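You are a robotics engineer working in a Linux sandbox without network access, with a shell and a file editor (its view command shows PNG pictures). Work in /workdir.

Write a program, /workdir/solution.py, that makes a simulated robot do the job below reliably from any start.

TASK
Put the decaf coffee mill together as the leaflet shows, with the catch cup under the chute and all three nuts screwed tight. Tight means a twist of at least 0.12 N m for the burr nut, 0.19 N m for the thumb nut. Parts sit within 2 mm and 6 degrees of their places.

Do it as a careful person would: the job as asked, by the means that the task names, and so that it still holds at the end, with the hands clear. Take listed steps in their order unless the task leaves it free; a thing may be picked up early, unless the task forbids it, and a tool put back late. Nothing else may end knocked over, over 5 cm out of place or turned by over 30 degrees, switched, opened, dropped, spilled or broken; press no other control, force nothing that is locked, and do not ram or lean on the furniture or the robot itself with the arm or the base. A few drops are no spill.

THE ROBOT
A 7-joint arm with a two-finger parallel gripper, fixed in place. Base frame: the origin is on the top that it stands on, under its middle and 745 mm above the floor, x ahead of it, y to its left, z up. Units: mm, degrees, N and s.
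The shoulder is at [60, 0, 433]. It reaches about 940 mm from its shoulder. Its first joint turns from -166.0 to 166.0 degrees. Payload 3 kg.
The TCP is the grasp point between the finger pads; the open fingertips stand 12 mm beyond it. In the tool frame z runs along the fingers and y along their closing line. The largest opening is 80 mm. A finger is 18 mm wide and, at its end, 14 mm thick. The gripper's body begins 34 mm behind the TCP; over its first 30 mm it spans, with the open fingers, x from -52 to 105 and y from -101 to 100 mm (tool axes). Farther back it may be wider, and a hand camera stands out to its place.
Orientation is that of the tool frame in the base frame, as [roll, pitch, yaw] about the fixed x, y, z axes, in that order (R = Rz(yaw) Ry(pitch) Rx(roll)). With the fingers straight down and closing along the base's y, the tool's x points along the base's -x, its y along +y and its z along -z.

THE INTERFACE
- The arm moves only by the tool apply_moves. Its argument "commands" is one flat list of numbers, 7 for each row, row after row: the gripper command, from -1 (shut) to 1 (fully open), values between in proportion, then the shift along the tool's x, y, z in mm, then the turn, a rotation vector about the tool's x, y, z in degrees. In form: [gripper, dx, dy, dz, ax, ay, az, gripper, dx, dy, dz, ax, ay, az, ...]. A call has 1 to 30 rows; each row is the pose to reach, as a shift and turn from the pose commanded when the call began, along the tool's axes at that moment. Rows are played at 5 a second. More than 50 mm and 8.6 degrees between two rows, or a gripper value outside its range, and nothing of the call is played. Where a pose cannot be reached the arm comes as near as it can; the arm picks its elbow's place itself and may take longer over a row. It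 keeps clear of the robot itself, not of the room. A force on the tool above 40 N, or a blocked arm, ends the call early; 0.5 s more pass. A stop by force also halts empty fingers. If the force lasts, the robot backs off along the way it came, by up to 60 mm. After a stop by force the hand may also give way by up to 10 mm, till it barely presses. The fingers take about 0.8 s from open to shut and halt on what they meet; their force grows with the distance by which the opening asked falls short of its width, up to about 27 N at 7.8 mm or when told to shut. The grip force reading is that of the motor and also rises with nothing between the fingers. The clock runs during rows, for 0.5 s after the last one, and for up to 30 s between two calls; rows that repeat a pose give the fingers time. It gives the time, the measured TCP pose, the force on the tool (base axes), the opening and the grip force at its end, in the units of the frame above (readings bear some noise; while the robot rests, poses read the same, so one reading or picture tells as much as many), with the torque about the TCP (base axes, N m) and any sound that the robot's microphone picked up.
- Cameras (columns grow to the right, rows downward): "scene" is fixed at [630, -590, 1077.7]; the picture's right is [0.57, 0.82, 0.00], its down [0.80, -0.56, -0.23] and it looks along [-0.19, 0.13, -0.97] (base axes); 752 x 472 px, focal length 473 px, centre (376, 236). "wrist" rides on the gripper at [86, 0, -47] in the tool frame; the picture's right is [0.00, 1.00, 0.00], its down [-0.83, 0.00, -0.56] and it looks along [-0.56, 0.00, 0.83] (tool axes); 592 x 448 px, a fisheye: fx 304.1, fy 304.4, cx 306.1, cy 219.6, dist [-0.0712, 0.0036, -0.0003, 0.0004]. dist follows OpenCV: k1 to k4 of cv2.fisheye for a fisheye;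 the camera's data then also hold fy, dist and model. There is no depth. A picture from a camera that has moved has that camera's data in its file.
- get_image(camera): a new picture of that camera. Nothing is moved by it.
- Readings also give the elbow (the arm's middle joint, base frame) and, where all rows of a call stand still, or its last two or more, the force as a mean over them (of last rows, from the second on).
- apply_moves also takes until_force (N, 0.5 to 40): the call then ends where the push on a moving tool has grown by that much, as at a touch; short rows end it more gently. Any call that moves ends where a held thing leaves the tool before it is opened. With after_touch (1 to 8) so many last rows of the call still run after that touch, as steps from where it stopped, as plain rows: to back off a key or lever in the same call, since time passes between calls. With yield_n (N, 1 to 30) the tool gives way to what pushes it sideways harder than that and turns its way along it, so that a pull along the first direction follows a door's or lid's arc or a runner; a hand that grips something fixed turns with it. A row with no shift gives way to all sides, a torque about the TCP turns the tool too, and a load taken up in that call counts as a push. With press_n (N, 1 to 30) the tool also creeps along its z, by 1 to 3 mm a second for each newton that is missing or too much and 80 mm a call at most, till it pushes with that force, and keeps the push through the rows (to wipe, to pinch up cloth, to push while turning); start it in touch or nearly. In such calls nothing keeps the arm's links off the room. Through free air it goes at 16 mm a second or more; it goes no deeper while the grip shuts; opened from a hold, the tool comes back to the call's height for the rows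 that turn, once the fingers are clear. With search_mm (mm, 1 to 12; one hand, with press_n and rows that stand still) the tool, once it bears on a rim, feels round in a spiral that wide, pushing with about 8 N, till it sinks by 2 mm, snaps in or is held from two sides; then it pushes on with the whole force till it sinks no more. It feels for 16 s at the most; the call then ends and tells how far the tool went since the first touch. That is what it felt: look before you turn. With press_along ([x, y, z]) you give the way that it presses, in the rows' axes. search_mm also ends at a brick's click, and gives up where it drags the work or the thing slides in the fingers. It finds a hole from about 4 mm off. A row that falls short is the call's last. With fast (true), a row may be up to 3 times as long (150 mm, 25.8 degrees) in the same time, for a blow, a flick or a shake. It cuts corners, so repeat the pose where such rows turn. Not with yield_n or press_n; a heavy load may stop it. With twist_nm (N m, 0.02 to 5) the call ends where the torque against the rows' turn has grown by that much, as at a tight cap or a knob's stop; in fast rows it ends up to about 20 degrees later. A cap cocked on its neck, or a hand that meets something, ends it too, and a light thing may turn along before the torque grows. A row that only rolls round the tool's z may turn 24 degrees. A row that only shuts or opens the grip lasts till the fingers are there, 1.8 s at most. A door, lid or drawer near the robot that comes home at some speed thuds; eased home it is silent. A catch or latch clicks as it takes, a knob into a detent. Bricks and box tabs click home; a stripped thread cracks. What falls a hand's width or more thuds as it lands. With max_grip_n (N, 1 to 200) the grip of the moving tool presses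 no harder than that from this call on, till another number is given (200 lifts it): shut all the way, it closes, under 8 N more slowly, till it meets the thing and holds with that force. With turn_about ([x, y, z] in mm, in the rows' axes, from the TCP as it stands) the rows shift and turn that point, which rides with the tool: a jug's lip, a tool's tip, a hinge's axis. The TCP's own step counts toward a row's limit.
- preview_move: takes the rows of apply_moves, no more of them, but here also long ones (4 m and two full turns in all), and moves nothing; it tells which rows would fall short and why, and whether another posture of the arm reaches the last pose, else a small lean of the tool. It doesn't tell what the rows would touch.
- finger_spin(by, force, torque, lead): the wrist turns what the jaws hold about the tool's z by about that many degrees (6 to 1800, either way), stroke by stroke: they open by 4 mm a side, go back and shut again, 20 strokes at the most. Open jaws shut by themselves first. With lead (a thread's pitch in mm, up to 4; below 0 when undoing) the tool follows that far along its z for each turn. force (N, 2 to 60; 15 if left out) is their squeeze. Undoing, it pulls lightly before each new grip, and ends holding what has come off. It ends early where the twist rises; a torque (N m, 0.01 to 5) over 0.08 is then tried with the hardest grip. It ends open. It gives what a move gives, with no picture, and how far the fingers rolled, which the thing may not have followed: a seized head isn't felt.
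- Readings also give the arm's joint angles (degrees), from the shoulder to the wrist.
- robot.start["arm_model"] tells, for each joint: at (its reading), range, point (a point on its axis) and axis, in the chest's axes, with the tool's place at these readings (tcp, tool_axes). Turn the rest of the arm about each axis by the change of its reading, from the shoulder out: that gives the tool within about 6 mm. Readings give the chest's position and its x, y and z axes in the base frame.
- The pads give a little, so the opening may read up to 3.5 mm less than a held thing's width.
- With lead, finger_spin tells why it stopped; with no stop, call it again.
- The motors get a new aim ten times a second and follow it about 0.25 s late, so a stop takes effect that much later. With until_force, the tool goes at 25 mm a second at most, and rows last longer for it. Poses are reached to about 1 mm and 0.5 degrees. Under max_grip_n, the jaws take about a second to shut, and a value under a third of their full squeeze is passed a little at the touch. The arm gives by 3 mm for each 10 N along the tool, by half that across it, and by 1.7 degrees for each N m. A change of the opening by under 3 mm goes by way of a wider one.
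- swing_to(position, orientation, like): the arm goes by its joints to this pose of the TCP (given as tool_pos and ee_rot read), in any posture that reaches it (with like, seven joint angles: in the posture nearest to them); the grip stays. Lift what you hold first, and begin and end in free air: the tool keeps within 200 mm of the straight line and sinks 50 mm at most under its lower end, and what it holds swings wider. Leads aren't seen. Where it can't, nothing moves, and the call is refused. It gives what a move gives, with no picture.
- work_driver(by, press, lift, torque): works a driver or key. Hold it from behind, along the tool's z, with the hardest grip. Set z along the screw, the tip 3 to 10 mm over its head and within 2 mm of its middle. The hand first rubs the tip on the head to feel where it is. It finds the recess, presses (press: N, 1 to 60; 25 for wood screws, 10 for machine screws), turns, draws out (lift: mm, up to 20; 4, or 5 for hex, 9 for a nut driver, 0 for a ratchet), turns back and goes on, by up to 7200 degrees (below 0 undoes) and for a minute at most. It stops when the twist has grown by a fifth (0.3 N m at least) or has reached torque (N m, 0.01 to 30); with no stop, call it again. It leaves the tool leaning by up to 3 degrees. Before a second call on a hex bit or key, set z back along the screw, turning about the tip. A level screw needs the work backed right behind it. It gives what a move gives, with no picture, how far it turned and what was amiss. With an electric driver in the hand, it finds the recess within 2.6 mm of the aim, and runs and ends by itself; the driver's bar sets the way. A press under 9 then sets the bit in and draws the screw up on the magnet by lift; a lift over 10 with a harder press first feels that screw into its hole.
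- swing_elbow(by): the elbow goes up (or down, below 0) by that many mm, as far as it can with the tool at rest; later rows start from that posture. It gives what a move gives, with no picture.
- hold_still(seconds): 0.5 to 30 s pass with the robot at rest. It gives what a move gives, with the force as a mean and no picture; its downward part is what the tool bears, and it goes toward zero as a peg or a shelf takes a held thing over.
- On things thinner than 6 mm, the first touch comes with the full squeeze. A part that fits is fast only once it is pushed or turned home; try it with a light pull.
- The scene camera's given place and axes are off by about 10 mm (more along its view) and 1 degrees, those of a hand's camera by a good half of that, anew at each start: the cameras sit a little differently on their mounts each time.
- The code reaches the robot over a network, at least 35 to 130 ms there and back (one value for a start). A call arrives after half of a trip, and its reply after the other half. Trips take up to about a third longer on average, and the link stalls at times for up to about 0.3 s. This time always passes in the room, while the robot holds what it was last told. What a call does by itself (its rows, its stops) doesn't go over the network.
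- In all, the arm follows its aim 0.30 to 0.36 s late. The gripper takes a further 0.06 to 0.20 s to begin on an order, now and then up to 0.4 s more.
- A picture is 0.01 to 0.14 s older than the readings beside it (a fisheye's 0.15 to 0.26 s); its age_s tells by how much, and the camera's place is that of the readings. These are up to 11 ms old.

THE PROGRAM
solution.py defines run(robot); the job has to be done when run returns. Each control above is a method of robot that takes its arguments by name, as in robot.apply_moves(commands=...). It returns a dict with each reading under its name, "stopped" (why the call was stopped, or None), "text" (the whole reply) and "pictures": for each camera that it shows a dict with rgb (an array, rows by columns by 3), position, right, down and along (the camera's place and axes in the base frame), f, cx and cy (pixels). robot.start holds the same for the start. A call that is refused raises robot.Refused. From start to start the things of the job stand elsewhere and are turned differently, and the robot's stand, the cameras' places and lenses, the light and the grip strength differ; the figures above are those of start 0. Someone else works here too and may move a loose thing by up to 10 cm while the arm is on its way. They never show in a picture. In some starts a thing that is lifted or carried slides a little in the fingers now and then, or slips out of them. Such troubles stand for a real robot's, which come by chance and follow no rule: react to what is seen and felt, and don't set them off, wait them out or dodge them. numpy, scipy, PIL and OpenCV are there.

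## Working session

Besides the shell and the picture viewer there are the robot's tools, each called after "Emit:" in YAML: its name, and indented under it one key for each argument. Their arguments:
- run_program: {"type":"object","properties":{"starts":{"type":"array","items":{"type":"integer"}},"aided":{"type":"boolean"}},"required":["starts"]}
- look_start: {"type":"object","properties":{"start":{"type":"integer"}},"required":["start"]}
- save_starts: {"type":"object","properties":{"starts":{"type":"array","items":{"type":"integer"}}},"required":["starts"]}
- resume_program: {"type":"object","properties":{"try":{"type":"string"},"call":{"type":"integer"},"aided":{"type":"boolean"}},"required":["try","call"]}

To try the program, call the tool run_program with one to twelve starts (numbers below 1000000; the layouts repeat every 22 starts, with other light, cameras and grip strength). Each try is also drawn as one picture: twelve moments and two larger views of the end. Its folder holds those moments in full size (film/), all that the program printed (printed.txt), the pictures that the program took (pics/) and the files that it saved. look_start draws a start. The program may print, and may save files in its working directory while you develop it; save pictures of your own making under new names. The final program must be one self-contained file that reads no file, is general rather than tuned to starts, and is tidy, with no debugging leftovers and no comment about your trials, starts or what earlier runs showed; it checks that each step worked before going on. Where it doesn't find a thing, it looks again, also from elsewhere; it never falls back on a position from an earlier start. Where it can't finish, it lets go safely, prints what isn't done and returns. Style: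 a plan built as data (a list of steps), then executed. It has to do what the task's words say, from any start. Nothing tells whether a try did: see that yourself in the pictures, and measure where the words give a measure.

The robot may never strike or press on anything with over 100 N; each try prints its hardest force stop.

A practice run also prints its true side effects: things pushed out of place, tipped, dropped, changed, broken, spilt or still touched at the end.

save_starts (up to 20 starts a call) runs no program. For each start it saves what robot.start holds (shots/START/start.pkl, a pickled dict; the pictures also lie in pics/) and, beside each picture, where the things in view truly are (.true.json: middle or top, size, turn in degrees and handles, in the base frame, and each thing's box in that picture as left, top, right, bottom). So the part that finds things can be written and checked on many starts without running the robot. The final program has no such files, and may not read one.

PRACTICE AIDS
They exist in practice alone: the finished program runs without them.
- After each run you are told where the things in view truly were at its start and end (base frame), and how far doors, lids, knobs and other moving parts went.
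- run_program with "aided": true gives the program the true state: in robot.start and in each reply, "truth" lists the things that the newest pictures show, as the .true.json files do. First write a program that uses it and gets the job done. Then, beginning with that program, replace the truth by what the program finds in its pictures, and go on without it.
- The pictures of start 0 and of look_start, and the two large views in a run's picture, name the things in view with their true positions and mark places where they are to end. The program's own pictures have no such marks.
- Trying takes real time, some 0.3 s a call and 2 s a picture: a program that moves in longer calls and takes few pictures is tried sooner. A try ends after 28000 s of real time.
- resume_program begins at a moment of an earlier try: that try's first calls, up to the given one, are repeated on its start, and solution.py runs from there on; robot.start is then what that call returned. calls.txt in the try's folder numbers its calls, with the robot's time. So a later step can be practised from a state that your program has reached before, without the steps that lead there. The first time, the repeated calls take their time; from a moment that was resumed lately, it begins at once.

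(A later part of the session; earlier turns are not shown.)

```bash
cd /workdir; cat src/f_arm.py src/g_cell.py
```

```text
# ---------------------------------------------------------------------------------------------
# The arm: kinematics, free space and moves
# ---------------------------------------------------------------------------------------------

class Trouble(Exception):
    """Something did not go as planned."""


class Kinematics:
    """The arm's joints as robot.start describes them. All methods take many postures at once."""

    MARGIN = np.array([4, 4, 4, 2, 4, 3, 4])         # how far the joints have to stay from their ends
    ROOM = np.array([15, 15, 15, 8, 8, 12, 18])      # and how far they like to
    FLIP = 155

    def __init__(self, start):
        model, chest = start["arm_model"], np.array(start["chest position"])
        self.at, (self.low, self.high) = np.array(model["at"]), np.array(model["range"]).T
        self.points, self.axes = np.array(model["point"]) + chest, unit(model["axis"])
        axes = Rotation.from_matrix(np.array(model["tool_axes"]).T).as_matrix()
        self.tool = pose(model["tcp"] + chest, axes)
        elbow, wrist, axis = self.points[3], self.points[4], self.axes
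        balls = [(2, self.points[2] - k * axis[2], 70) for k in (0, 100)]
        balls += [(3, elbow + k * axis[3], 68) for k in (-55, 55)]
        balls += [(4, wrist - k * axis[4], 62) for k in (384, 300, 220)]
        balls += [(4, wrist - k * axis[4] + out * axis[5], r) for k, out, r in ((160, 45, 50), (80, 75, 45), (0, 75, 55))]
        balls += [(5, wrist, 58)]
        balls += [(6, carry(self.tool, (x, 0, z)), r)
                  for x, z, r in ((0, -240, 52), (0, -195, 52), (0, -145, 48), (-55, -130, 34))]
        self.ball_links, self.ball_points, self.ball_radii = map(np.array, zip(*balls))

    def links(self, joints):
        """How each link has moved from the described posture."""
        joints = np.atleast_2d(joints)
        turns = Rotation.from_rotvec(((joints - self.at)[..., None] * self.axes).reshape(-1, 3), degrees=True)
        steps = np.tile(np.eye(4), (len(joints), 7, 1, 1))
        steps[..., :3, :3] = turns.as_matrix().reshape(-1, 7, 3, 3)
        steps[..., :3, 3] = self.points - np.einsum("njab,jb->nja", steps[..., :3, :3], self.points)
        for k in range(1, 7):
            steps[:, k] = steps[:, k - 1] @ steps[:, k]
        return steps

    def tools(self, joints):
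        return self.links(joints)[:, 6] @ self.tool

    def balls(self, joints):
        links = self.links(joints)[:, self.ball_links]
        return np.einsum("njab,jb->nja", links[..., :3, :3], self.ball_points) + links[..., :3, 3]

    def seeds(self, tools, flip):
        """Rough postures for the tool poses, with the wrist straight (0) or turned over (1, -1)."""
        out = tools[:, :3, 3] - 210 * tools[:, :3, 2] - self.points[1]
        seeds = np.where(norm(out)[:, None] < 380, [0, 0, 0, 160, 0, 20, 0.0], [0, 20, 0, 115, 0, 55, 0])
        if flip:
            seeds[:] = -35 * flip, 14, 42 * flip, 149, self.FLIP * flip, -22, -150 * flip
        yaw = np.degrees(np.arctan2(tools[:, 1, 0] + tools[:, 0, 1], tools[:, 0, 0] - tools[:, 1, 1]))
        dead = (self.low[6] + self.high[6]) / 2 - 180
        seeds[:, 0] += bearing(out.T)
        seeds[:, 6] = (seeds[:, 6] + bearing(out.T) + 180 - yaw - dead) % 360 + dead
        return seeds

    def refine(self, tools, joints, rounds=6):
        """Postures near the given ones for the tool poses, and which of them reach their pose."""
        low, high = self.low + self.MARGIN, self.high - self.MARGIN
        joints = np.clip(np.broadcast_to(joints, (len(tools), 7)), low, high)
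        easy = np.outer(self.FLIP * np.round(joints[:, 4] / 200), np.eye(7)[4])
        for ease in [1.0] * rounds + [0.0] * 5:
            links = self.links(joints)
            now = links[:, 6] @ self.tool
            twist = Rotation.from_matrix(tools[:, :3, :3] @ now[:, :3, :3].transpose(0, 2, 1)).as_rotvec()
            miss = np.hstack([tools[:, :3, 3] - now[:, :3, 3], 300 * twist])
            axes = np.einsum("njab,jb->nja", links[..., :3, :3], self.axes)
            pivots = np.einsum("njab,jb->nja", links[..., :3, :3], self.points) + links[..., :3, 3]
            terms = np.radians(np.concatenate([np.cross(axes, now[:, None, :3, 3] - pivots), 300 * axes], 2))
            cramped = joints - np.clip(joints, self.low + self.ROOM, self.high - self.ROOM)
            springs = ease * np.array([0, 0, 0.03, 0, 0.004, 0, 0])
            stops = ease * np.array([1, 1, 1, 4, 10, 1, 1]) / 20 * (cramped != 0)
            stuck = (1 - ease) * 100 * ((joints <= low) | (joints >= high))
            matrix = terms @ terms.transpose(0, 2, 1) + (springs + stops + stuck + 0.03)[..., None] * np.eye(7)
            pull = terms @ miss[..., None] - (springs * (joints - easy) + stops * cramped)[..., None]
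            step = np.linalg.solve(matrix, pull)[..., 0]
            joints = np.clip(joints + step / np.maximum(np.abs(step).max(axis=1) / 20, 1)[:, None], low, high)
        return joints, (norm(miss) < 0.5) & (np.abs(self.elbow_lean(joints)) < 35) & (joints[:, 3] > 36)

    def solve(self, tools):
        """Postures with the elbow up for the tool poses, and which of them reach their pose. Where
        the elbow can't bend enough, close to the shoulder, the wrist turns over."""
        tools = np.asarray(tools).reshape(-1, 4, 4)
        joints, reached = self.refine(tools, self.seeds(tools, 0), 16)
        for flip in (1, -1):
            close = np.flatnonzero((joints[:, 3] > 165) | (np.abs(joints[:, 4]) > 100))
            if len(close):
                flipped, better = self.refine(tools[close], self.seeds(tools[close], flip), 10)
                better &= ~reached[close] | (self.strain(flipped) < self.strain(joints[close]))
                joints[close[better]], reached[close[better]] = flipped[better], True
        return joints, reached

    @staticmethod
    def elbow_lean(joints):
        return np.degrees(np.arcsin(np.prod(np.sin(np.radians(joints[..., 1:3])), axis=-1)))

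    def strain(self, joints):
        """Grows as a posture nears the joints' ends, leans the elbow or twists the forearm."""
        room = np.minimum(joints - self.low, self.high - joints) / (1.3 * self.ROOM)
        room[..., 3] = np.minimum(room[..., 3], (joints[..., 3] - 30) / 20)
        return (np.sum(np.maximum(1 - room, 0) ** 2, axis=-1) + (self.elbow_lean(joints) / 25) ** 2
                + (joints[..., 4] / 130) ** 2)


@functools.lru_cache(maxsize=64)
def hand_balls(opening, step):
    """The hand's surface as small balls, whose radius is the gap that it has to keep."""
    tips, body = skin(fingers(opening), step), skin(HAND_BODY, 1.5 * step + 3)
    return np.vstack([tips, body]), np.r_[np.full(len(tips), 0.8), np.full(len(body), 3.5)]


def lowest(frames, points):
    """For each frame, the height of the lowest of the points."""
    return (frames[:, 2, :3] @ points.T).min(axis=1) + frames[:, 2, 3]


def clearance(bodies, frames, points, radii, enough):
    """The least gap between the bodies and the balls, which are put at each of the frames."""
    frames = np.asarray(frames).reshape(-1, 4, 4)
    radii = np.tile(np.broadcast_to(radii, len(points)), len(frames))
    points = (points @ frames[:, :3, :3].transpose(0, 2, 1) + frames[:, None, :3, 3]).reshape(-1, 3)
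    for body in bodies:
        enough = body.clearance(points, radii, enough)
        if enough < -5:
            break
    return enough


class Arm:
    """The robot's controls, with its latest readings and the pose that it was last told to take."""

    def __init__(self, robot):
        self.robot = robot
        self.asked, self.aim, self.bias = 80, np.eye(4), np.eye(4)
        self.read(robot.start)

    def read(self, reply):
        axes = Rotation.from_euler("xyz", reply["ee_rot"], degrees=True).as_matrix()
        self.tool = self.bias @ pose(reply["tool_pos"], axes)
        self.joints = np.array(reply["joint angles"])
        self.opening = reply["gripper_width"]
        self.force, self.torque = np.array(reply["contact_force"]), np.array(reply["wrist_torque"])
        self.stopped, self.text = reply["stopped"], reply["text"]
        if norm(offset(self.aim, self.tool)) > 2:
            self.aim = self.tool

    def call(self, control, aim, **arguments):
        try:
            reply = getattr(self.robot, control)(**arguments)
        except self.robot.Refused as refusal:
            raise Trouble(f"{control} was refused: {refusal}") from refusal
        self.aim = aim
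        self.read(reply)

    def agree_with(self, view):
        """Rids the readings of the small shift by which they differ from the hand camera's place."""
        shift = pose(view.tool[:3, 3] - self.tool[:3, 3])
        self.bias, self.tool, self.aim = shift @ self.bias, shift @ self.tool, shift @ self.aim

    def play(self, steps, **options):
        rows = [[self.asked / 40 - 1, *step] for step in steps]
        self.call("apply_moves", self.aim @ nudge(steps[-1]), commands=np.ravel(rows).tolist(), **options)

    def line(self, goal, pace=10, **options):
        """Moves the tool straight to the goal, by about `pace` mm a row."""
        way = offset(self.aim, goal)
        count = int(np.clip(np.ceil(max(norm(way[:3]) / pace, norm(way[3:]) / 5)), 1, 30))
        self.play([way * (k + 1) / count for k in range(count)], **options)

    def rise(self, by):
        self.line(pose(by * Z) @ self.aim)

    def swing(self, goal, joints):
        angles = Rotation.from_matrix(goal[:3, :3]).as_euler("xyz", degrees=True)
        place = into(self.bias, goal[:3, 3])
        self.call("swing_to", goal, position=place.tolist(), orientation=angles.tolist(), like=joints.tolist())

    def press_down(self, force, **options):
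        self.play([np.zeros(6)] * 5, press_n=force, press_along=(-self.tool[2, :3]).tolist(), **options)

    def spin(self, by, lead, torque):
        self.call("finger_spin", np.eye(4), by=by, lead=lead, torque=torque)
        self.asked = self.opening

    def grip(self, opening, force=200):
        self.asked = float(np.clip(opening, 0, 80))
        self.play([np.zeros(6)] * 2, max_grip_n=force)

    def picture(self, camera="wrist"):
        self.call("hold_still", self.aim, seconds=0.5)
        return self.robot.get_image(camera=camera)["pictures"][camera]


# ---------------------------------------------------------------------------------------------
# The workplace: what stands where, and how to get about in it
# ---------------------------------------------------------------------------------------------

class Workplace:
    """Knows the bodies around the arm, and takes the hand and its camera safely among them."""

    TRAVEL_GAP = 22

    def __init__(self, robot):
        self.arm = Arm(robot)
        self.kinematics = Kinematics(robot.start)
        self.mount = np.eye(4)
        self.mill = None
        self.table = Body([Box((-2000, -2000, -100), (2000, 2000, 0))])
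        self.trunk = Body(ROBOT_TRUNK)
        self.fixed = [Body(ROBOT_PLATE)]
        self.unseen = 270
        self.loose, self.built = [], []
        self.load = None
        self.refused = []

    def obstacles(self, but=()):
        bodies = [self.table, self.trunk] + self.fixed + self.built + self.loose
        return [body for body in bodies if body not in but]

    def screens(self, but=()):
        return [body for body in [self.trunk] + self.fixed + self.built + self.loose if body not in but]

    def arm_gap(self, joints):
        """The least gap round the links. They stay over the table and the robot's own plate, since
        walls may stand anywhere else."""
        balls, radii = self.kinematics.balls(joints), self.kinematics.ball_radii
        outer = self.kinematics.ball_links >= 5
        gap = self.trunk.clearance(balls[:, outer].reshape(-1, 3), np.tile(radii[outer], len(balls)), 30) + 8
        gap = clearance(self.obstacles([self.trunk]), np.eye(4), balls.reshape(-1, 3), np.tile(radii, len(balls)), gap)
        if self.mill is not None:
            corners = into(self.mill, skin(ROBOT_PLATE[:1], 500))[:, :2]
            low, high = np.minimum(corners.min(axis=0), (-700, -600)), np.maximum(corners.max(axis=0), (640, 350))
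            local = into(self.mill, balls)[..., :2]
            gap = min(gap, np.min(np.minimum(local - low, high - local).min(axis=2) - radii))
        return gap

    def travel_balls(self):
        points, radii = hand_balls(self.arm.opening, 10)
        if self.load is not None:
            held = carry(self.load.frame, skin(self.load.solids, 10))
            points, radii = np.vstack([points, held]), np.r_[radii, np.ones(len(held))]
        return points, radii

    def swing_is_free(self, start, end, balls, gap):
        count = int(np.abs((end - start) * (1, 1, 0.6, 1, 0.5, 0.5, 0.25)).sum() / 1.5) + 3
        path = np.linspace(start, end, count)
        tools = self.kinematics.tools(path)
        places = tools[:, :3, 3]
        abroad = np.minimum(norm((places - places[0])[:, :2]), norm((places - places[-1])[:, :2])) > 40
        if self.load is not None:
            forward = -into(self.mill, places)[:, 1]
            if forward.max() > max(forward[0], forward[-1], 200) + 5:
                return False
        return (norm(places - np.linspace(places[0], places[-1], count)).max() < 130
                and np.all(lowest(tools[abroad], balls[0]) > self.unseen)
                and places[:, 2].min() > places[[0, -1], 2].min() - 25
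                and self.arm_gap(path[1:]) > 0
                and clearance(self.obstacles(), tools[1:], *balls, gap) >= gap)

    def waypoints(self, joints):
        """Postures over the given one, and nearer to the middle of the arm's reach."""
        tool = self.kinematics.tools(joints)[0]
        out = (tool[:3, 3] - self.kinematics.points[0]) * (1, 1, 0)
        upright = aligning(tool[:3, 2], -Z)[:3, :3] @ tool[:3, :3]
        leans = [tool[:3, :3]] + [upright] * int(angle_between(tool[:3, 2], -Z) > 10)
        heights = [tool[2, 3] + 40] + [z for z in (170, 230, 290, 370) if z > tool[2, 3] + 60]
        inward, reached = self.kinematics.solve([
            pose((*(tool[:3, 3] + share * (520 - norm(out)) * unit(out))[:2], z), axes)
            for z in heights for share in (0.2, 0.5, 1) for axes in leans])
        over, close = self.kinematics.refine(np.array([pose(up * Z) @ tool for up in (30, 70, 120, 180, 250)]), joints)
        raised = joints - [(aside, back, 0, bend, 0, 0, 0) for back in (8, 18, 30)
                           for aside, bend in ((0, 0), (0, 15), (back, 5), (-back, 5))]
        return np.vstack([inward[reached], over[close], raised[raised[:, 3] > 36]])

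    def route(self, goal, joints, gap):
        """The poses and postures of a short way to the goal that keeps the gap. A load goes low."""
        ends = [self.arm.joints, joints]
        nodes = np.vstack(ends + [self.waypoints(posture) for posture in ends + [np.mean(ends, axis=0)]])
        tools = np.array([self.arm.tool, goal, *self.kinematics.tools(nodes[2:])])
        balls = self.travel_balls()
        gaps = [clearance(self.obstacles(), tool, *balls, gap + 4) - 4 for tool in tools]
        cost = 25 + norm((nodes[:, None] - nodes) * (1, 1, 1, 1, 0.6, 0.6, 0.4))
        cost += tools[:, 2, 3] / 4 * (self.load is not None)
        cost[:, [k for k in range(2, len(nodes)) if gaps[k] < 0.7 * gap or self.arm_gap(nodes[k]) < 5]] = np.inf
        for start, end in self.refused:
            cost[np.ix_(norm(nodes - start) < 10, norm(nodes - end) < 10)] = np.inf
        free = set()
        for _ in range(400):
            total, before = dijkstra(cost, indices=0, return_predecessors=True)
            if np.isinf(total[1]):
                break
            way = [1]
            while way[0]:
                way.insert(0, before[way[0]])
            for a, b in zip(way, way[1:]):
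                if (a, b) not in free and not self.swing_is_free(nodes[a], nodes[b], balls, min(gaps[a], gaps[b])):
                    cost[a, b] = np.inf
                    break
                free.add((a, b))
            else:
                return [(tools[k], nodes[k]) for k in way[1:]]
        return None

    def travel(self, goal, joints):
        """Takes the tool to the goal, by another way where the robot refuses one."""
        for _ in range(8):
            route = self.route(goal, joints, self.TRAVEL_GAP) or self.route(goal, joints, self.TRAVEL_GAP / 2)
            if route is None:
                break
            for tool, posture in route:
                try:
                    self.arm.swing(tool, posture)
                except Trouble:
                    self.refused.append((self.arm.joints, posture))
                    break
                if self.arm.stopped:
                    raise Trouble(f"the arm was stopped on its way: {self.arm.stopped}")
            else:
                return
        raise Trouble("there is no free way for the arm")

    def view(self):
        view = View(self.arm.picture(), self.mount, self.arm.opening)
        self.arm.agree_with(view)
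        return view

    def look_at(self, target, distance, earlier=(), slant=15, but=(), roll_apart=0):
        """A picture of the target from about that distance and slant, from another side than the
        earlier views."""
        options = list(itertools.product((1, 1.25, 1.6, 2.1), (0, 15, 30, 45), range(0, 360, 30), range(0, 360, 45)))
        far, lean, side, roll = np.array([o for o in options if o[1] or not o[2]], float).T
        back = np.sin(np.radians(lean))[:, None] * heading(side) + np.cos(np.radians(lean))[:, None] * Z
        right = unit(np.cross(heading(roll), back))
        cameras = np.tile(np.eye(4), (len(far), 1, 1))
        cameras[:, :3] = np.stack([right, np.cross(right, back), -back, target + distance * far[:, None] * back], 2)
        tools = cameras @ inverse(HAND_CAMERA)
        balls = self.travel_balls()
        joints, reached = self.kinematics.solve(tools)
        reached &= lowest(tools, balls[0]) > self.unseen + 10
        cost = (4 * (far - 1) + np.abs(lean - slant) / 30 + (angle_between(tools[:, :3, 2], -Z) / 45) ** 2
                + self.kinematics.strain(joints) + norm(joints - self.arm.joints) / 200)
        for view in earlier:
            cost += 4 * np.maximum(1 - angle_between(back, view.eye - target) / 40, 0)
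            if roll_apart:
                cost += 3 * np.maximum(1 - angle_between(right, view.frame[:3, 0]) / roll_apart, 0)
        tries = 0
        for k in sorted(np.flatnonzero(reached), key=cost.__getitem__):
            if (any(body.hides(cameras[k, :3, 3], target[None])[0] for body in self.screens(but))
                    or clearance(self.obstacles(), tools[k], *balls, 30) < 28 or self.arm_gap(joints[k]) < 15):
                continue
            try:
                self.travel(tools[k], joints[k])
                return self.view()
            except Trouble:
                tries += 1
                if tries == 4:
                    break
        return None

    def look_round(self, target, distance, count, slant, but=(), roll_apart=0):
        """Pictures of the target from several sides."""
        views = []
        for _ in range(count):
            views += filter(None, [self.look_at(target, distance, views, slant, but, roll_apart)])
        return views

    def find_fixtures(self):
        """Finds the board with the mill and the leaflet, and how the hand camera sits."""
        overview = [View(picture) for picture in self.arm.robot.start["pictures"].values()]
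        board = find_board(overview)
        for side in (0, 50, -50, 100, -100):
            if board is None:
                overview += filter(None, [self.look_at(500 * heading(side), 450), View(self.arm.picture("scene"))])
                board = find_board(overview)
        if board is None:
            raise Trouble("the parts board was not found")
        views = []
        for x in (-200, 0, 200):
            views += filter(None, [self.look_at(carry(board, (x, 0, 0)), 430, views[-1:], roll_apart=60)])
        board = find_board(overview + views)
        if board is None or not views:
            raise Trouble("the parts board could not be looked at")
        self.mill, self.mount = calibrate(views, find_mill(views, board), self.mount)
        self.fixed += [Body(BOARD, self.mill), Body(PEGS + RESTS, self.mill), Body(MILL + SWITCH, self.mill)]
        for x in (-250, 50):
            views += filter(None, [self.look_at(carry(self.mill, (x, 170, 100)), 380, slant=25)])
        score, leaflet = find_leaflet(views, self.mill)
        behind = Body([Box((-520, 130, 0), (100, 400, 270))], self.mill)
        self.fixed.append(Body(LEAFLET_STAND, leaflet) if score > 0.3 else behind)
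        self.unseen = 95
        close = self.look_round(carry(self.mill, (0, -10, 140)), 190, 4, 30, self.fixed, 90)
        self.mill, self.mount = calibrate(views + close, self.mill, self.mount)
        if edge_score(close, Body(MILL, self.mill))[0] < 0.3:
            raise Trouble("the mill was not found")
        self.fixed[1:4] = [Body(body.solids, self.mill) for body in self.fixed[1:4]]
        return views + close

    def survey(self):
        """Pictures of the whole board and the table round it."""
        stations = [(x, -190) for x in around(360, 180)] + [(x, 70) for x in (400, 270, 130, -130, -270, -400)]
        views = [self.look_at(carry(self.mill, (x, y, 30)), 240, slant=10) for x, y in stations + [(0, 120)]]
        return list(filter(None, views))


class Finder:
    """Keeps track of the loose parts."""

    def __init__(self, workplace):
        self.workplace = workplace
        self.table = None

    def take_stock(self):
        views = self.workplace.find_fixtures() + self.workplace.survey()
        self.table = find_table(views, self.workplace.mill)
        self.search(views, self.workplace.mill[:3, 3], 520)

    def missing(self):
        kinds = list(STOCK)
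        for part in self.workplace.loose + self.workplace.built:
            kinds.remove(part.kind)
        return kinds

    def search(self, views, centre, half):
        """Looks for the missing parts round a place, and closely at whatever else stands there."""
        workplace, mill = self.workplace, self.workplace.mill
        x, y, _ = into(mill, centre)
        area = (x - half, max(y - half, into(mill, self.table.frame[:3, 3])[1]), 6), (x + half, min(y + half, 300), 96)
        covered = [body for body in workplace.screens() if body.frame is not mill] + [Body(MILL[2:] + SWITCH, mill)]
        places = raised_places(views, mill, area, self.table, [Body(BOARD + PEGS + RESTS + MILL[:2], mill)], covered)
        spots = [Spot(place, views, workplace.screens()) for place in places[:len(self.missing()) + 5]]
        workplace.loose += identify(spots, self.missing(), SURE)
        for spot in spots:
            if self.missing() and not any(covers(part, spot.place) for part in workplace.loose):
                close = Spot(spot.place, workplace.look_round(spot.place, 170, 3, 30), workplace.screens())
                workplace.loose += identify([close], self.missing(), LIKELY)

    def examine(self, part):
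        """Looks closely at a loose part and returns it as it lies now, or None if it is gone."""
        workplace, kind = self.workplace, part.kind
        views = workplace.look_round(part.middle, 120 + kind.reach, 3, 35, [part])
        workplace.loose.remove(part)
        spot = Spot(part.middle, views, workplace.screens())
        if not spot.views:
            return None
        tries = [spot.settled(part), spot.settled(part.turned(turn(X, 180)))]
        for tier in range(3):
            if best_of(tries).score < SURE or not best_of(tries).rests_level():
                tries.append(spot.search(kind, likely_tilts(kind, tier), 16))
        found = best_of(tries)
        if found.score < LIKELY:
            return None
        workplace.loose.insert(0, found)
        return found

    def find(self, kind, last_seen=None):
        """A loose part of that kind, freshly examined. If it is gone, it is looked for near where
        it was last seen, and then everywhere."""
        workplace = self.workplace
        for wide in (False, True, True, None):
            for part in [part for part in workplace.loose if part.kind is kind]:
                found, last_seen = self.examine(part), part.middle
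                if found is not None:
                    return found
            if wide:
                self.recount()
            elif wide is not None and last_seen is not None:
                centre = last_seen * (1, 1, 0) + 25 * Z
                self.search(workplace.look_round(centre, 250, 4, 25), centre, 150)
        raise Trouble(f"the {kind.name} was not found")

    def recount(self):
        """Looks everywhere anew, and forgets the parts that are no longer where they were."""
        workplace = self.workplace
        views = workplace.survey() + workplace.look_round(carry(workplace.mill, (0, 0, 40)), 330, 4, 35, workplace.screens())
        for part in list(workplace.loose):
            spot = Spot(part.middle, views, workplace.screens([part]))
            if spot.views and spot.settled(part).score < LIKELY:
                workplace.loose.remove(part)
        self.search(views, workplace.mill[:3, 3], 620)
```

```bash
cd /workdir; cat src/h_grasp.py src/i_hands.py src/j_plan.py
```

```text
# ---------------------------------------------------------------------------------------------
# Choosing how to take a part
# ---------------------------------------------------------------------------------------------

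YAWS = [turn(Z, yaw) for yaw in range(0, 360, 45)]
LEANS = [turn(X, 180) @ turn(Y, lean) for lean in range(-25, 51, 5)]


@dataclass(eq=False)
class Hold:
    """A way to hold a part: the tool's pose in the part's frame."""
    tool: np.ndarray
    width: float
    lean: float
    coaxial: bool
    cost: float


@dataclass
class Access:
    """A straight way for the hand from a hovering pose down to a tool pose."""
    tool: np.ndarray
    hover: np.ndarray
    joints: np.ndarray
    opening: float
    cost: float


def pad_contact(tool, band):
    """The length along which the pads touch the band."""
    line = into(tool, np.arange(band.low + 0.25, band.high, 0.5)[:, None] * Z)
    return 0.5 * np.sum((np.abs(line[:, 0]) <= 9) & (np.abs(line[:, 2] - 3) <= 9))


@functools.cache
def holds(kind):
    """All ways to hold a part; the firmer, the cheaper."""
    found, bulk = [], [Body(kind.solids + list(kind.extras))]
    for rank, band in enumerate(kind.bands):
        span = band.high - band.low
        leans = around(90 if kind.reversible else 180, 15 if len(band.spins) > 1 else 5)
        asides = around(7, 3.5) if band.width < 30 else [0]
        heights = np.arange(band.low - 7.5, band.high + 8, np.clip(span // 3 / 2, 1.5, 4))
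        for spin, shift, lean, aside, height in itertools.product(band.spins, band.shifts, leans, asides, heights):
            tool = pose((0.93 * aside, 0, height)) @ turn(X, 180) @ turn(Y, lean) @ pose(-3 * Z)
            contact = pad_contact(tool, band)
            tool = pose(shift * X) @ turn(Z, spin) @ tool
            if contact >= min(4.5, span) and clearance(bulk, tool, *hand_balls(band.width + 3, 4), 1) > 0.3:
                cost = (8 / min(contact, 15) + np.hypot(height - kind.balance, 2 * shift) / 80 + (aside / 7) ** 2
                        + abs(lean) / 200 + rank)
                found.append(Hold(tool, band.width, lean, not lean and not aside, cost))
    return found


def likenesses(part):
    """The poses at which the part would be the same as it is."""
    kind = part.kind
    if not kind.keyed and 3 < part.tilt < 177:
        part = part.turned(turn(Z, bearing(part.frame[2])))
    return np.array([part.frame @ pose(kind.middle) @ turn(X, flip) @ turn(Z, spin) @ pose(-kind.middle)
                     for spin in range(0, 360, kind.period if kind.keyed else 15)
                     for flip in ((0, 180) if kind.reversible else (0,))])


def awkwardness(tools):
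    """Grows as the fingers point less straight down, and as they close less level."""
    slant, roll = angle_between(tools[..., :3, 2], -Z), np.abs(angle_between(tools[..., :3, 1], Z) - 90)
    return np.where((slant < 62) & (roll < 30), (slant / 45) ** 2 + (roll / 25) ** 2, np.inf)


class Planner:
    """Finds holds and ways of access that are free and within the arm's reach."""

    def __init__(self, workplace):
        self.workplace, self.kinematics = workplace, workplace.kinematics

    def access(self, frames, hold, part, rise, picking, limit=np.inf):
        """The best access for that hold, with the part at any of the frames."""
        tools = frames @ hold.tool
        points, radii = hand_balls(hold.width + 5, 12)
        costs = awkwardness(tools)
        keep = (costs < limit) & (lowest(tools, points) > 1)
        if not keep.any():
            return None
        frames, tools, costs = frames[keep], tools[keep], costs[keep]
        obstacles, best = self.workplace.obstacles([part]), None
        keep = [clearance(obstacles, tool, points, radii, 1) > 0 for tool in tools]
        if not any(keep):
            return None
        frames, tools = frames[keep], tools[keep]
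        joints, reached = self.kinematics.solve(tools)
        costs = costs[keep] + self.kinematics.strain(joints)
        for k in sorted(np.flatnonzero(reached), key=costs.__getitem__):
            if costs[k] >= limit:
                break
            ways = [Z] + [-tools[k, :3, 2]] * int(picking and tools[k, 2, 2] > -0.99)
            for (way, detour), play in itertools.product(zip(ways, (0, 0.3)), (16, 7) if picking else (9, 5)):
                found = self.approach(Part(part.kind, frames[k]), tools[k], joints[k], rise * way,
                                      min(hold.width + play, 80), obstacles, picking)
                if found is not None:
                    found.cost += costs[k] + detour + 0.5 * (play < 8)
                    if found.cost < limit:
                        best, limit = found, found.cost
                    break
        return best

    def approach(self, part, tool, joints, way, opening, obstacles, picking):
        """The access along that way, if it is free."""
        balls = hand_balls(opening, 4)
        if clearance(obstacles, tool, *balls, 1) < 0.3:
            return None
        shifts = np.array([pose(share * way) for share in np.linspace(0, 1, int(norm(way) / 9) + 2)])
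        beside = [body for body in obstacles if body is not self.workplace.table and body.solids is not BOARD]
        room = clearance(beside, shifts @ tool, *balls, 10)
        if (room < 0.3 or clearance([part], shifts[1:] @ tool, *balls, 1) < 0.3
                or picking and clearance(beside, shifts[1:] @ part.frame, part.kind.skin, 0, 1) < -1.5):
            return None
        postures, reached = self.kinematics.refine(shifts[[0, -1]] @ tool, joints)
        if not reached.all() or np.ptp(postures, axis=0).max() > 40 or self.workplace.arm_gap(postures) < 3:
            return None
        return Access(tool, shifts[-1] @ tool, postures[1], opening, 0.8 * (1 - room / 10) ** 2)

    def cheapest(self, part, options):
        """The best of the options, each a hold with the frames at which the part may be put, how
        far the hand rises there and what that costs: the hold, the access to take and that to put."""
        best, limit, frames, picks = None, np.inf, likenesses(part), {}
        bounds = [(awkwardness(frames @ hold.tool).min(), awkwardness(goals @ hold.tool).min(), hold.cost + cost)
                  for hold, goals, _, cost in options]
        for k in np.argsort(np.sum(bounds, axis=1)):
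            (hold, goals, rise, _), (_, least_put, cost) = options[k], bounds[k]
            if sum(bounds[k]) >= limit:
                break
            if hold not in picks:
                picks[hold] = self.access(frames, hold, part, 45, True, limit - hold.cost)
            pick = picks[hold]
            put = pick and self.access(goals, hold, part, rise, False, limit - cost - pick.cost)
            if put:
                best, limit = (hold, pick, put), cost + pick.cost + put.cost - 0.15
            limit -= 0.01
        return best

    def direct(self, part, seat, rise, screwed):
        """How to take the part straight to its seat. A nut needs room for the hand to turn there."""
        goals = likenesses(seat)
        usable = [hold for hold in holds(part.kind) if abs(hold.lean) <= 60 and (hold.coaxial or not screwed)]
        if screwed:
            obstacles = self.workplace.obstacles([part])
            usable = [hold for hold in usable if clearance(obstacles, goals @ hold.tool, *hand_balls(hold.width + 9, 4), 2) > 1]
        return self.cheapest(part, [(hold, goals, rise, 0) for hold in usable])

    def parking_places(self, part):
        """Free places on the board, the roomiest first."""
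        mill = self.workplace.mill
        others = [body for body in self.workplace.screens([part]) if body.solids is not BOARD]
        local = lattice(around(300, 20), around(100, 20), [0]).reshape(-1, 3)
        places = carry(mill, local + BOARD_MIDDLE + BOARD_TOP * Z)
        room = np.minimum([clearance(others, pose(place), np.array([8 * Z, 70 * Z]), 0, 110) for place in places],
                          (BOARD_HALF - np.abs(local))[:, :2].min(axis=1))
        merit = room - np.abs(norm(places) - 540) / 8 - norm(places - part.middle) / 30 - 1e3 * (room < part.reach + 12)
        chosen = []
        while len(chosen) < 3:
            chosen.append(places[merit.argmax()])
            merit[norm(places - chosen[-1]) < 70] = -np.inf
        return chosen

    @staticmethod
    def parkings(kind, hold, places):
        """The options for setting a held part down; the more upright it ends, the cheaper."""
        spots = np.array([pose(place) @ yaw for place in places for yaw in YAWS])
        options = []
        for leaning in LEANS:
            frame = leaning @ inverse(hold.tool)
            tilt = angle_between(frame[:3, 2], Z)
            rest = kind.comes_to_rest(tilt)
            if abs(tilt - rest) < (22 if 90 in kind.rests else 65):
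                frame = pose(-carry(frame, kind.middle) * (1, 1, 0) - lowest(frame[None], kind.hull) * Z) @ frame
                wrong = min(rest, 180 - rest) if kind.reversible else rest
                options.append((hold, spots @ frame, 45, wrong / 4 + abs(tilt - rest) / 4))
        return sorted(options, key=lambda option: option[3])[:3]

    def by_parking(self, part):
        """How to take the part to where it can be taken better."""
        places, frames = self.parking_places(part), likenesses(part)
        return self.cheapest(part, [option for hold in holds(part.kind) if awkwardness(frames @ hold.tool).min() < np.inf
                                    for option in self.parkings(part.kind, hold, places)])

    def parking(self, part, tool, width):
        """The access for setting down the part that the tool holds."""
        hold = Hold(inverse(part.frame) @ tool, width, 0, False, 0)
        for _, frames, rise, _ in self.parkings(part.kind, hold, self.parking_places(part)):
            put = self.access(frames, hold, part, rise, False)
            if put:
                return put
        raise Trouble(f"there is no room to set the {part.kind.name} down")


# ---------------------------------------------------------------------------------------------
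# Handling the parts
# ---------------------------------------------------------------------------------------------

class Assembler:
    """Carries out the steps, and checks each by touch and sight."""

    ATTEMPTS = 12
    HOVER = 18           # the height over its entry at which a part is looked at
    SQUEEZE, TOUCH, PUSH = 26, 5, 8                  # N
    PITCH, TWIST_RESERVE = 1.25, 0.08                # mm a turn, N m

    def __init__(self, robot):
        self.workplace = Workplace(robot)
        self.arm, self.finder, self.planner = self.workplace.arm, Finder(self.workplace), Planner(self.workplace)
        self.lost_at = None

    def carry_out(self, step):
        seat = Part(step.kind, self.workplace.mill @ pose(step.seat))
        for _ in range(self.ATTEMPTS):
            part = self.finder.find(step.kind, self.lost_at)
            way = self.planner.direct(part, seat, step.entry - step.seat[2] + self.HOVER, step.twist > 0)
            try:
                if way is None:
                    self.rearrange(part)
                    continue
                hold, pick, put = way
                self.take(part, hold, pick)
                self.put_on(step, seat, hold, put)
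                self.check(step, seat)
                return
            except Trouble as trouble:
                print("Trying again:", trouble)
                self.recover()
        raise Trouble(f"the {step.kind.name} could not be put on")

    def rearrange(self, part):
        """Sets the part down where it can be taken better."""
        way = self.planner.by_parking(part)
        if way is None:
            raise Trouble(f"the {part.kind.name} can't be taken")
        hold, pick, put = way
        self.take(part, hold, pick)
        self.set_down(put)

    def take(self, part, hold, pick):
        workplace, arm, name = self.workplace, self.arm, part.kind.name
        arm.grip(pick.opening)
        workplace.travel(pick.hover, pick.joints)
        seen = part.fitted([workplace.view()], screens=workplace.screens([part]), stiffness=(30, 30, 1e5, 1e5, 1e5, 30))
        if seen.score < 0.5 * part.score:
            raise Trouble(f"the {name} is no longer where it was")
        shift = pose(seen.middle - part.middle)
        arm.line(shift @ pick.tool, 4, until_force=self.TOUCH)
        if arm.stopped and norm(offset(arm.tool, shift @ pick.tool)[:3]) > 2:
            arm.line(pick.hover)
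            raise Trouble(f"the hand met something over the {name}")
        arm.grip(0, self.SQUEEZE)
        if abs(arm.opening - hold.width + 1) > 3.5:
            arm.grip(pick.opening)
            arm.line(pick.hover)
            raise Trouble(f"the fingers missed the {name}")
        workplace.loose.remove(part)
        held = inverse(arm.tool) @ seen.frame
        workplace.load = Part(part.kind, pose(-(held @ hold.tool)[1, 3] * Y) @ held)
        arm.line(shift @ pick.hover, 8)
        self.look_in_hand()

    def look_in_hand(self):
        """Finds how the part sits in the fingers now, and returns the picture."""
        workplace, kind = self.workplace, self.workplace.load.kind
        view = workplace.view()
        if self.arm.opening < 5:
            raise Trouble(f"the {kind.name} slipped out of the fingers")
        tool = self.arm.tool
        expected = Part(kind, tool @ workplace.load.frame)
        firm = expected.fitted([view], (2, 1.5, 1.5), stiffness=(1e4, 300, 300, 1e5, 1e5, 100), axes=tool[:3, :3])
        shifts = lattice(around(4, 2), [0], around(12, 0.75)).reshape(-1, 3) @ tool[:3, :3].T
        tries = []
        for lean in around(24, 8):
            leaning = Part(kind, tool @ turn(Y, lean) @ workplace.load.frame)
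            scores = edge_score([view], leaning, shifts, 2) - norm(shifts) / 200
            tries.append(leaning.moved(pose(shifts[scores.argmax()])).fitted(
                [view], stiffness=(3, 100, 3, 1e4, 0.3, 3), axes=tool[:3, :3]))
        slid = best_of(tries)
        workplace.load = Part(kind, inverse(tool) @ (slid if slid.score > firm.score + 0.08 else firm).frame)
        return view

    def put_on(self, step, seat, hold, put):
        workplace, arm, name = self.workplace, self.arm, step.kind.name
        workplace.travel(put.hover, put.joints)
        for _ in range(3):
            view = self.look_in_hand()
            held = workplace.load.frame
            goal = put.tool @ held
            if angle_between(goal[:3, 2], Z) > (3 if step.twist else 8) or step.twist and abs(held[0, 3]) > 2:
                raise Trouble(f"the {name} sits askew in the fingers")
            shift = level_shift(view, Body(MILL, workplace.mill), workplace.built + [Part(step.kind, arm.tool @ held)])
            goal = pose(seat.frame[:3, 3] + shift + step.thread * Z) @ aligning(goal[:3, 2], Z) @ pose(axes=goal[:3, :3])
            if self.let_down(goal @ inverse(held), step.entry - step.seat[2] - step.thread):
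                break
            arm.rise(put.hover[2, 3] - arm.aim[2, 3])
        else:
            raise Trouble(f"the {name} does not go down to its seat")
        workplace.load = None
        try:
            if step.twist:
                self.screw(step)
            else:
                arm.grip(put.opening)
        finally:
            self.lost_at = seat.middle
            arm.rise(put.hover[2, 3] - arm.aim[2, 3])

    def let_down(self, goal, depth):
        """Lowers the tool to the goal, feeling for the way where the part bears on a rim. Tells
        whether it got there."""
        arm = self.arm
        arm.line(pose((depth + 3) * Z) @ goal, 4, until_force=self.TOUCH)
        for feel in (True, True, False):
            arm.line(pose((goal[2, 3] - 4 - arm.aim[2, 3]) * Z) @ arm.aim, 2, until_force=self.TOUCH)
            if arm.tool[2, 3] - goal[2, 3] < 2.2 or arm.opening < 5:
                return True
            if feel:
                arm.press_down(self.PUSH, search_mm=4)
                arm.rise(0.3 * max(arm.force[2], 0))
        return False

    def screw(self, step):
        for _ in range(6):
            self.arm.spin(900, self.PITCH, step.twist + self.TWIST_RESERVE)
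            if self.arm.stopped and "torque asked" in self.arm.stopped:
                return
        raise Trouble(f"the {step.kind.name} does not get tight")

    def check(self, step, seat):
        """Looks whether the part sits at its seat."""
        workplace = self.workplace
        views = [workplace.view()]
        shifts = np.arange(-2, step.entry - step.seat[2] + 3, 0.5)[:, None] * Z
        for _ in range(2):
            scores = edge_score(views, seat, shifts, screens=workplace.screens()) - norm(shifts) / 500
            seen = seat.moved(pose(shifts[scores.argmax()])).fitted(
                views, screens=workplace.screens(), stiffness=(100, 100, 3, 30, 30, 3))
            if seen.score > 0.45 and norm(seen.middle - seat.middle) < 2 and seen.tilt < 4:
                workplace.built.append(seat)
                return
            workplace.loose.append(seat)
            views = workplace.look_round(seat.middle, 160, 3, 40, workplace.screens())
            workplace.loose.remove(seat)
        workplace.loose.insert(0, seen)
        raise Trouble(f"the {step.kind.name} does not sit at its place")

    def set_down(self, put):
        workplace, arm = self.workplace, self.arm
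        workplace.travel(put.hover, put.joints)
        self.look_in_hand()
        arm.line(pose(15 * Z) @ put.tool, 5, until_force=3)
        if not arm.stopped:
            arm.line(pose(-6 * Z) @ put.tool, 1, until_force=3)
        part = Part(workplace.load.kind, arm.tool @ workplace.load.frame)
        arm.grip(put.opening)
        workplace.load = None
        workplace.loose.insert(0, part)
        arm.line(put.hover, 5)

    def recover(self):
        """Empties the hand: what it still holds is set down on the board."""
        workplace, arm = self.workplace, self.arm
        while workplace.load is not None and arm.opening >= 5:
            try:
                self.set_down(self.planner.parking(Part(workplace.load.kind, arm.tool @ workplace.load.frame), arm.tool, arm.opening))
            except Trouble:
                if arm.opening >= 5:
                    raise
        if workplace.load is not None:
            workplace.load, self.lost_at = None, arm.tool[:3, 3]
            arm.grip(60)

    def withdraw(self):
        """Lets go of what the hand holds, and takes the hand clear of the work."""
        with contextlib.suppress(Trouble):
            self.recover()
            if self.workplace.mill is not None:
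                self.workplace.look_at(carry(self.workplace.mill, (0, -40, 150)), 330, slant=30, but=self.workplace.screens())


# ---------------------------------------------------------------------------------------------
# The plan
# ---------------------------------------------------------------------------------------------

@dataclass
class Step:
    """One part to put on. Places and heights are in the mill's frame."""
    words: str
    kind: Kind
    seat: tuple          # where the middle of its underside belongs
    entry: float         # the height from which its underside is let down slowly
    thread: float = 0    # for a nut: how far it is screwed down
    twist: float = 0     # and how tight it has to be, in N m


PLAN = [
    Step("set the catch cup into its ring", CUP, (0, CUP_Y, 27), 30),
    Step("slide the sweeper wheel onto the shaft", SWEEPER, (0, 0, 126), SHAFT_TOP),
    Step("slide the cone burr onto the shaft", CONE, (0, 0, 142), SHAFT_TOP),
    Step("screw the burr nut onto the shaft", BURR_NUT, (0, 0, 162.2), SHAFT_TOP, thread=8, twist=0.12),
    Step("set the burr chamber on, its chute over the cup", CHAMBER, (0, 0, DECK_TOP), 178),
    Step("set the ring burr into the chamber", RING, (0, 0, 144), 178),
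    Step("slide a spring onto the left post", SPRING, (-POST_X, 0, DECK_TOP), POST_TOP),
    Step("slide a spring onto the right post", SPRING, (POST_X, 0, DECK_TOP), POST_TOP),
    Step("slide the bridge plate onto both posts", PLATE, (0, 0, 166), POST_TOP),
    Step("screw a thumb nut onto the left post", THUMB_NUT, (-POST_X, 0, 174), POST_TOP, thread=8, twist=0.19),
    Step("screw a thumb nut onto the right post", THUMB_NUT, (POST_X, 0, 174), POST_TOP, thread=8, twist=0.19),
    Step("set the hopper into the bridge plate", HOPPER, (0, 0, 167.3), 188),
    Step("put the lid on the hopper", LID, (0, 0, 239.2), 247),
]


def run(robot):
    assembler, to_do = Assembler(robot), list(PLAN)
    try:
        assembler.finder.take_stock()
        while to_do:
            assembler.carry_out(to_do[0])
            print("Done:", to_do.pop(0).words)
    except Trouble as trouble:
        print("Stopped:", trouble)
    assembler.withdraw()
    for step in to_do:
        print("Not done:", step.words)
```

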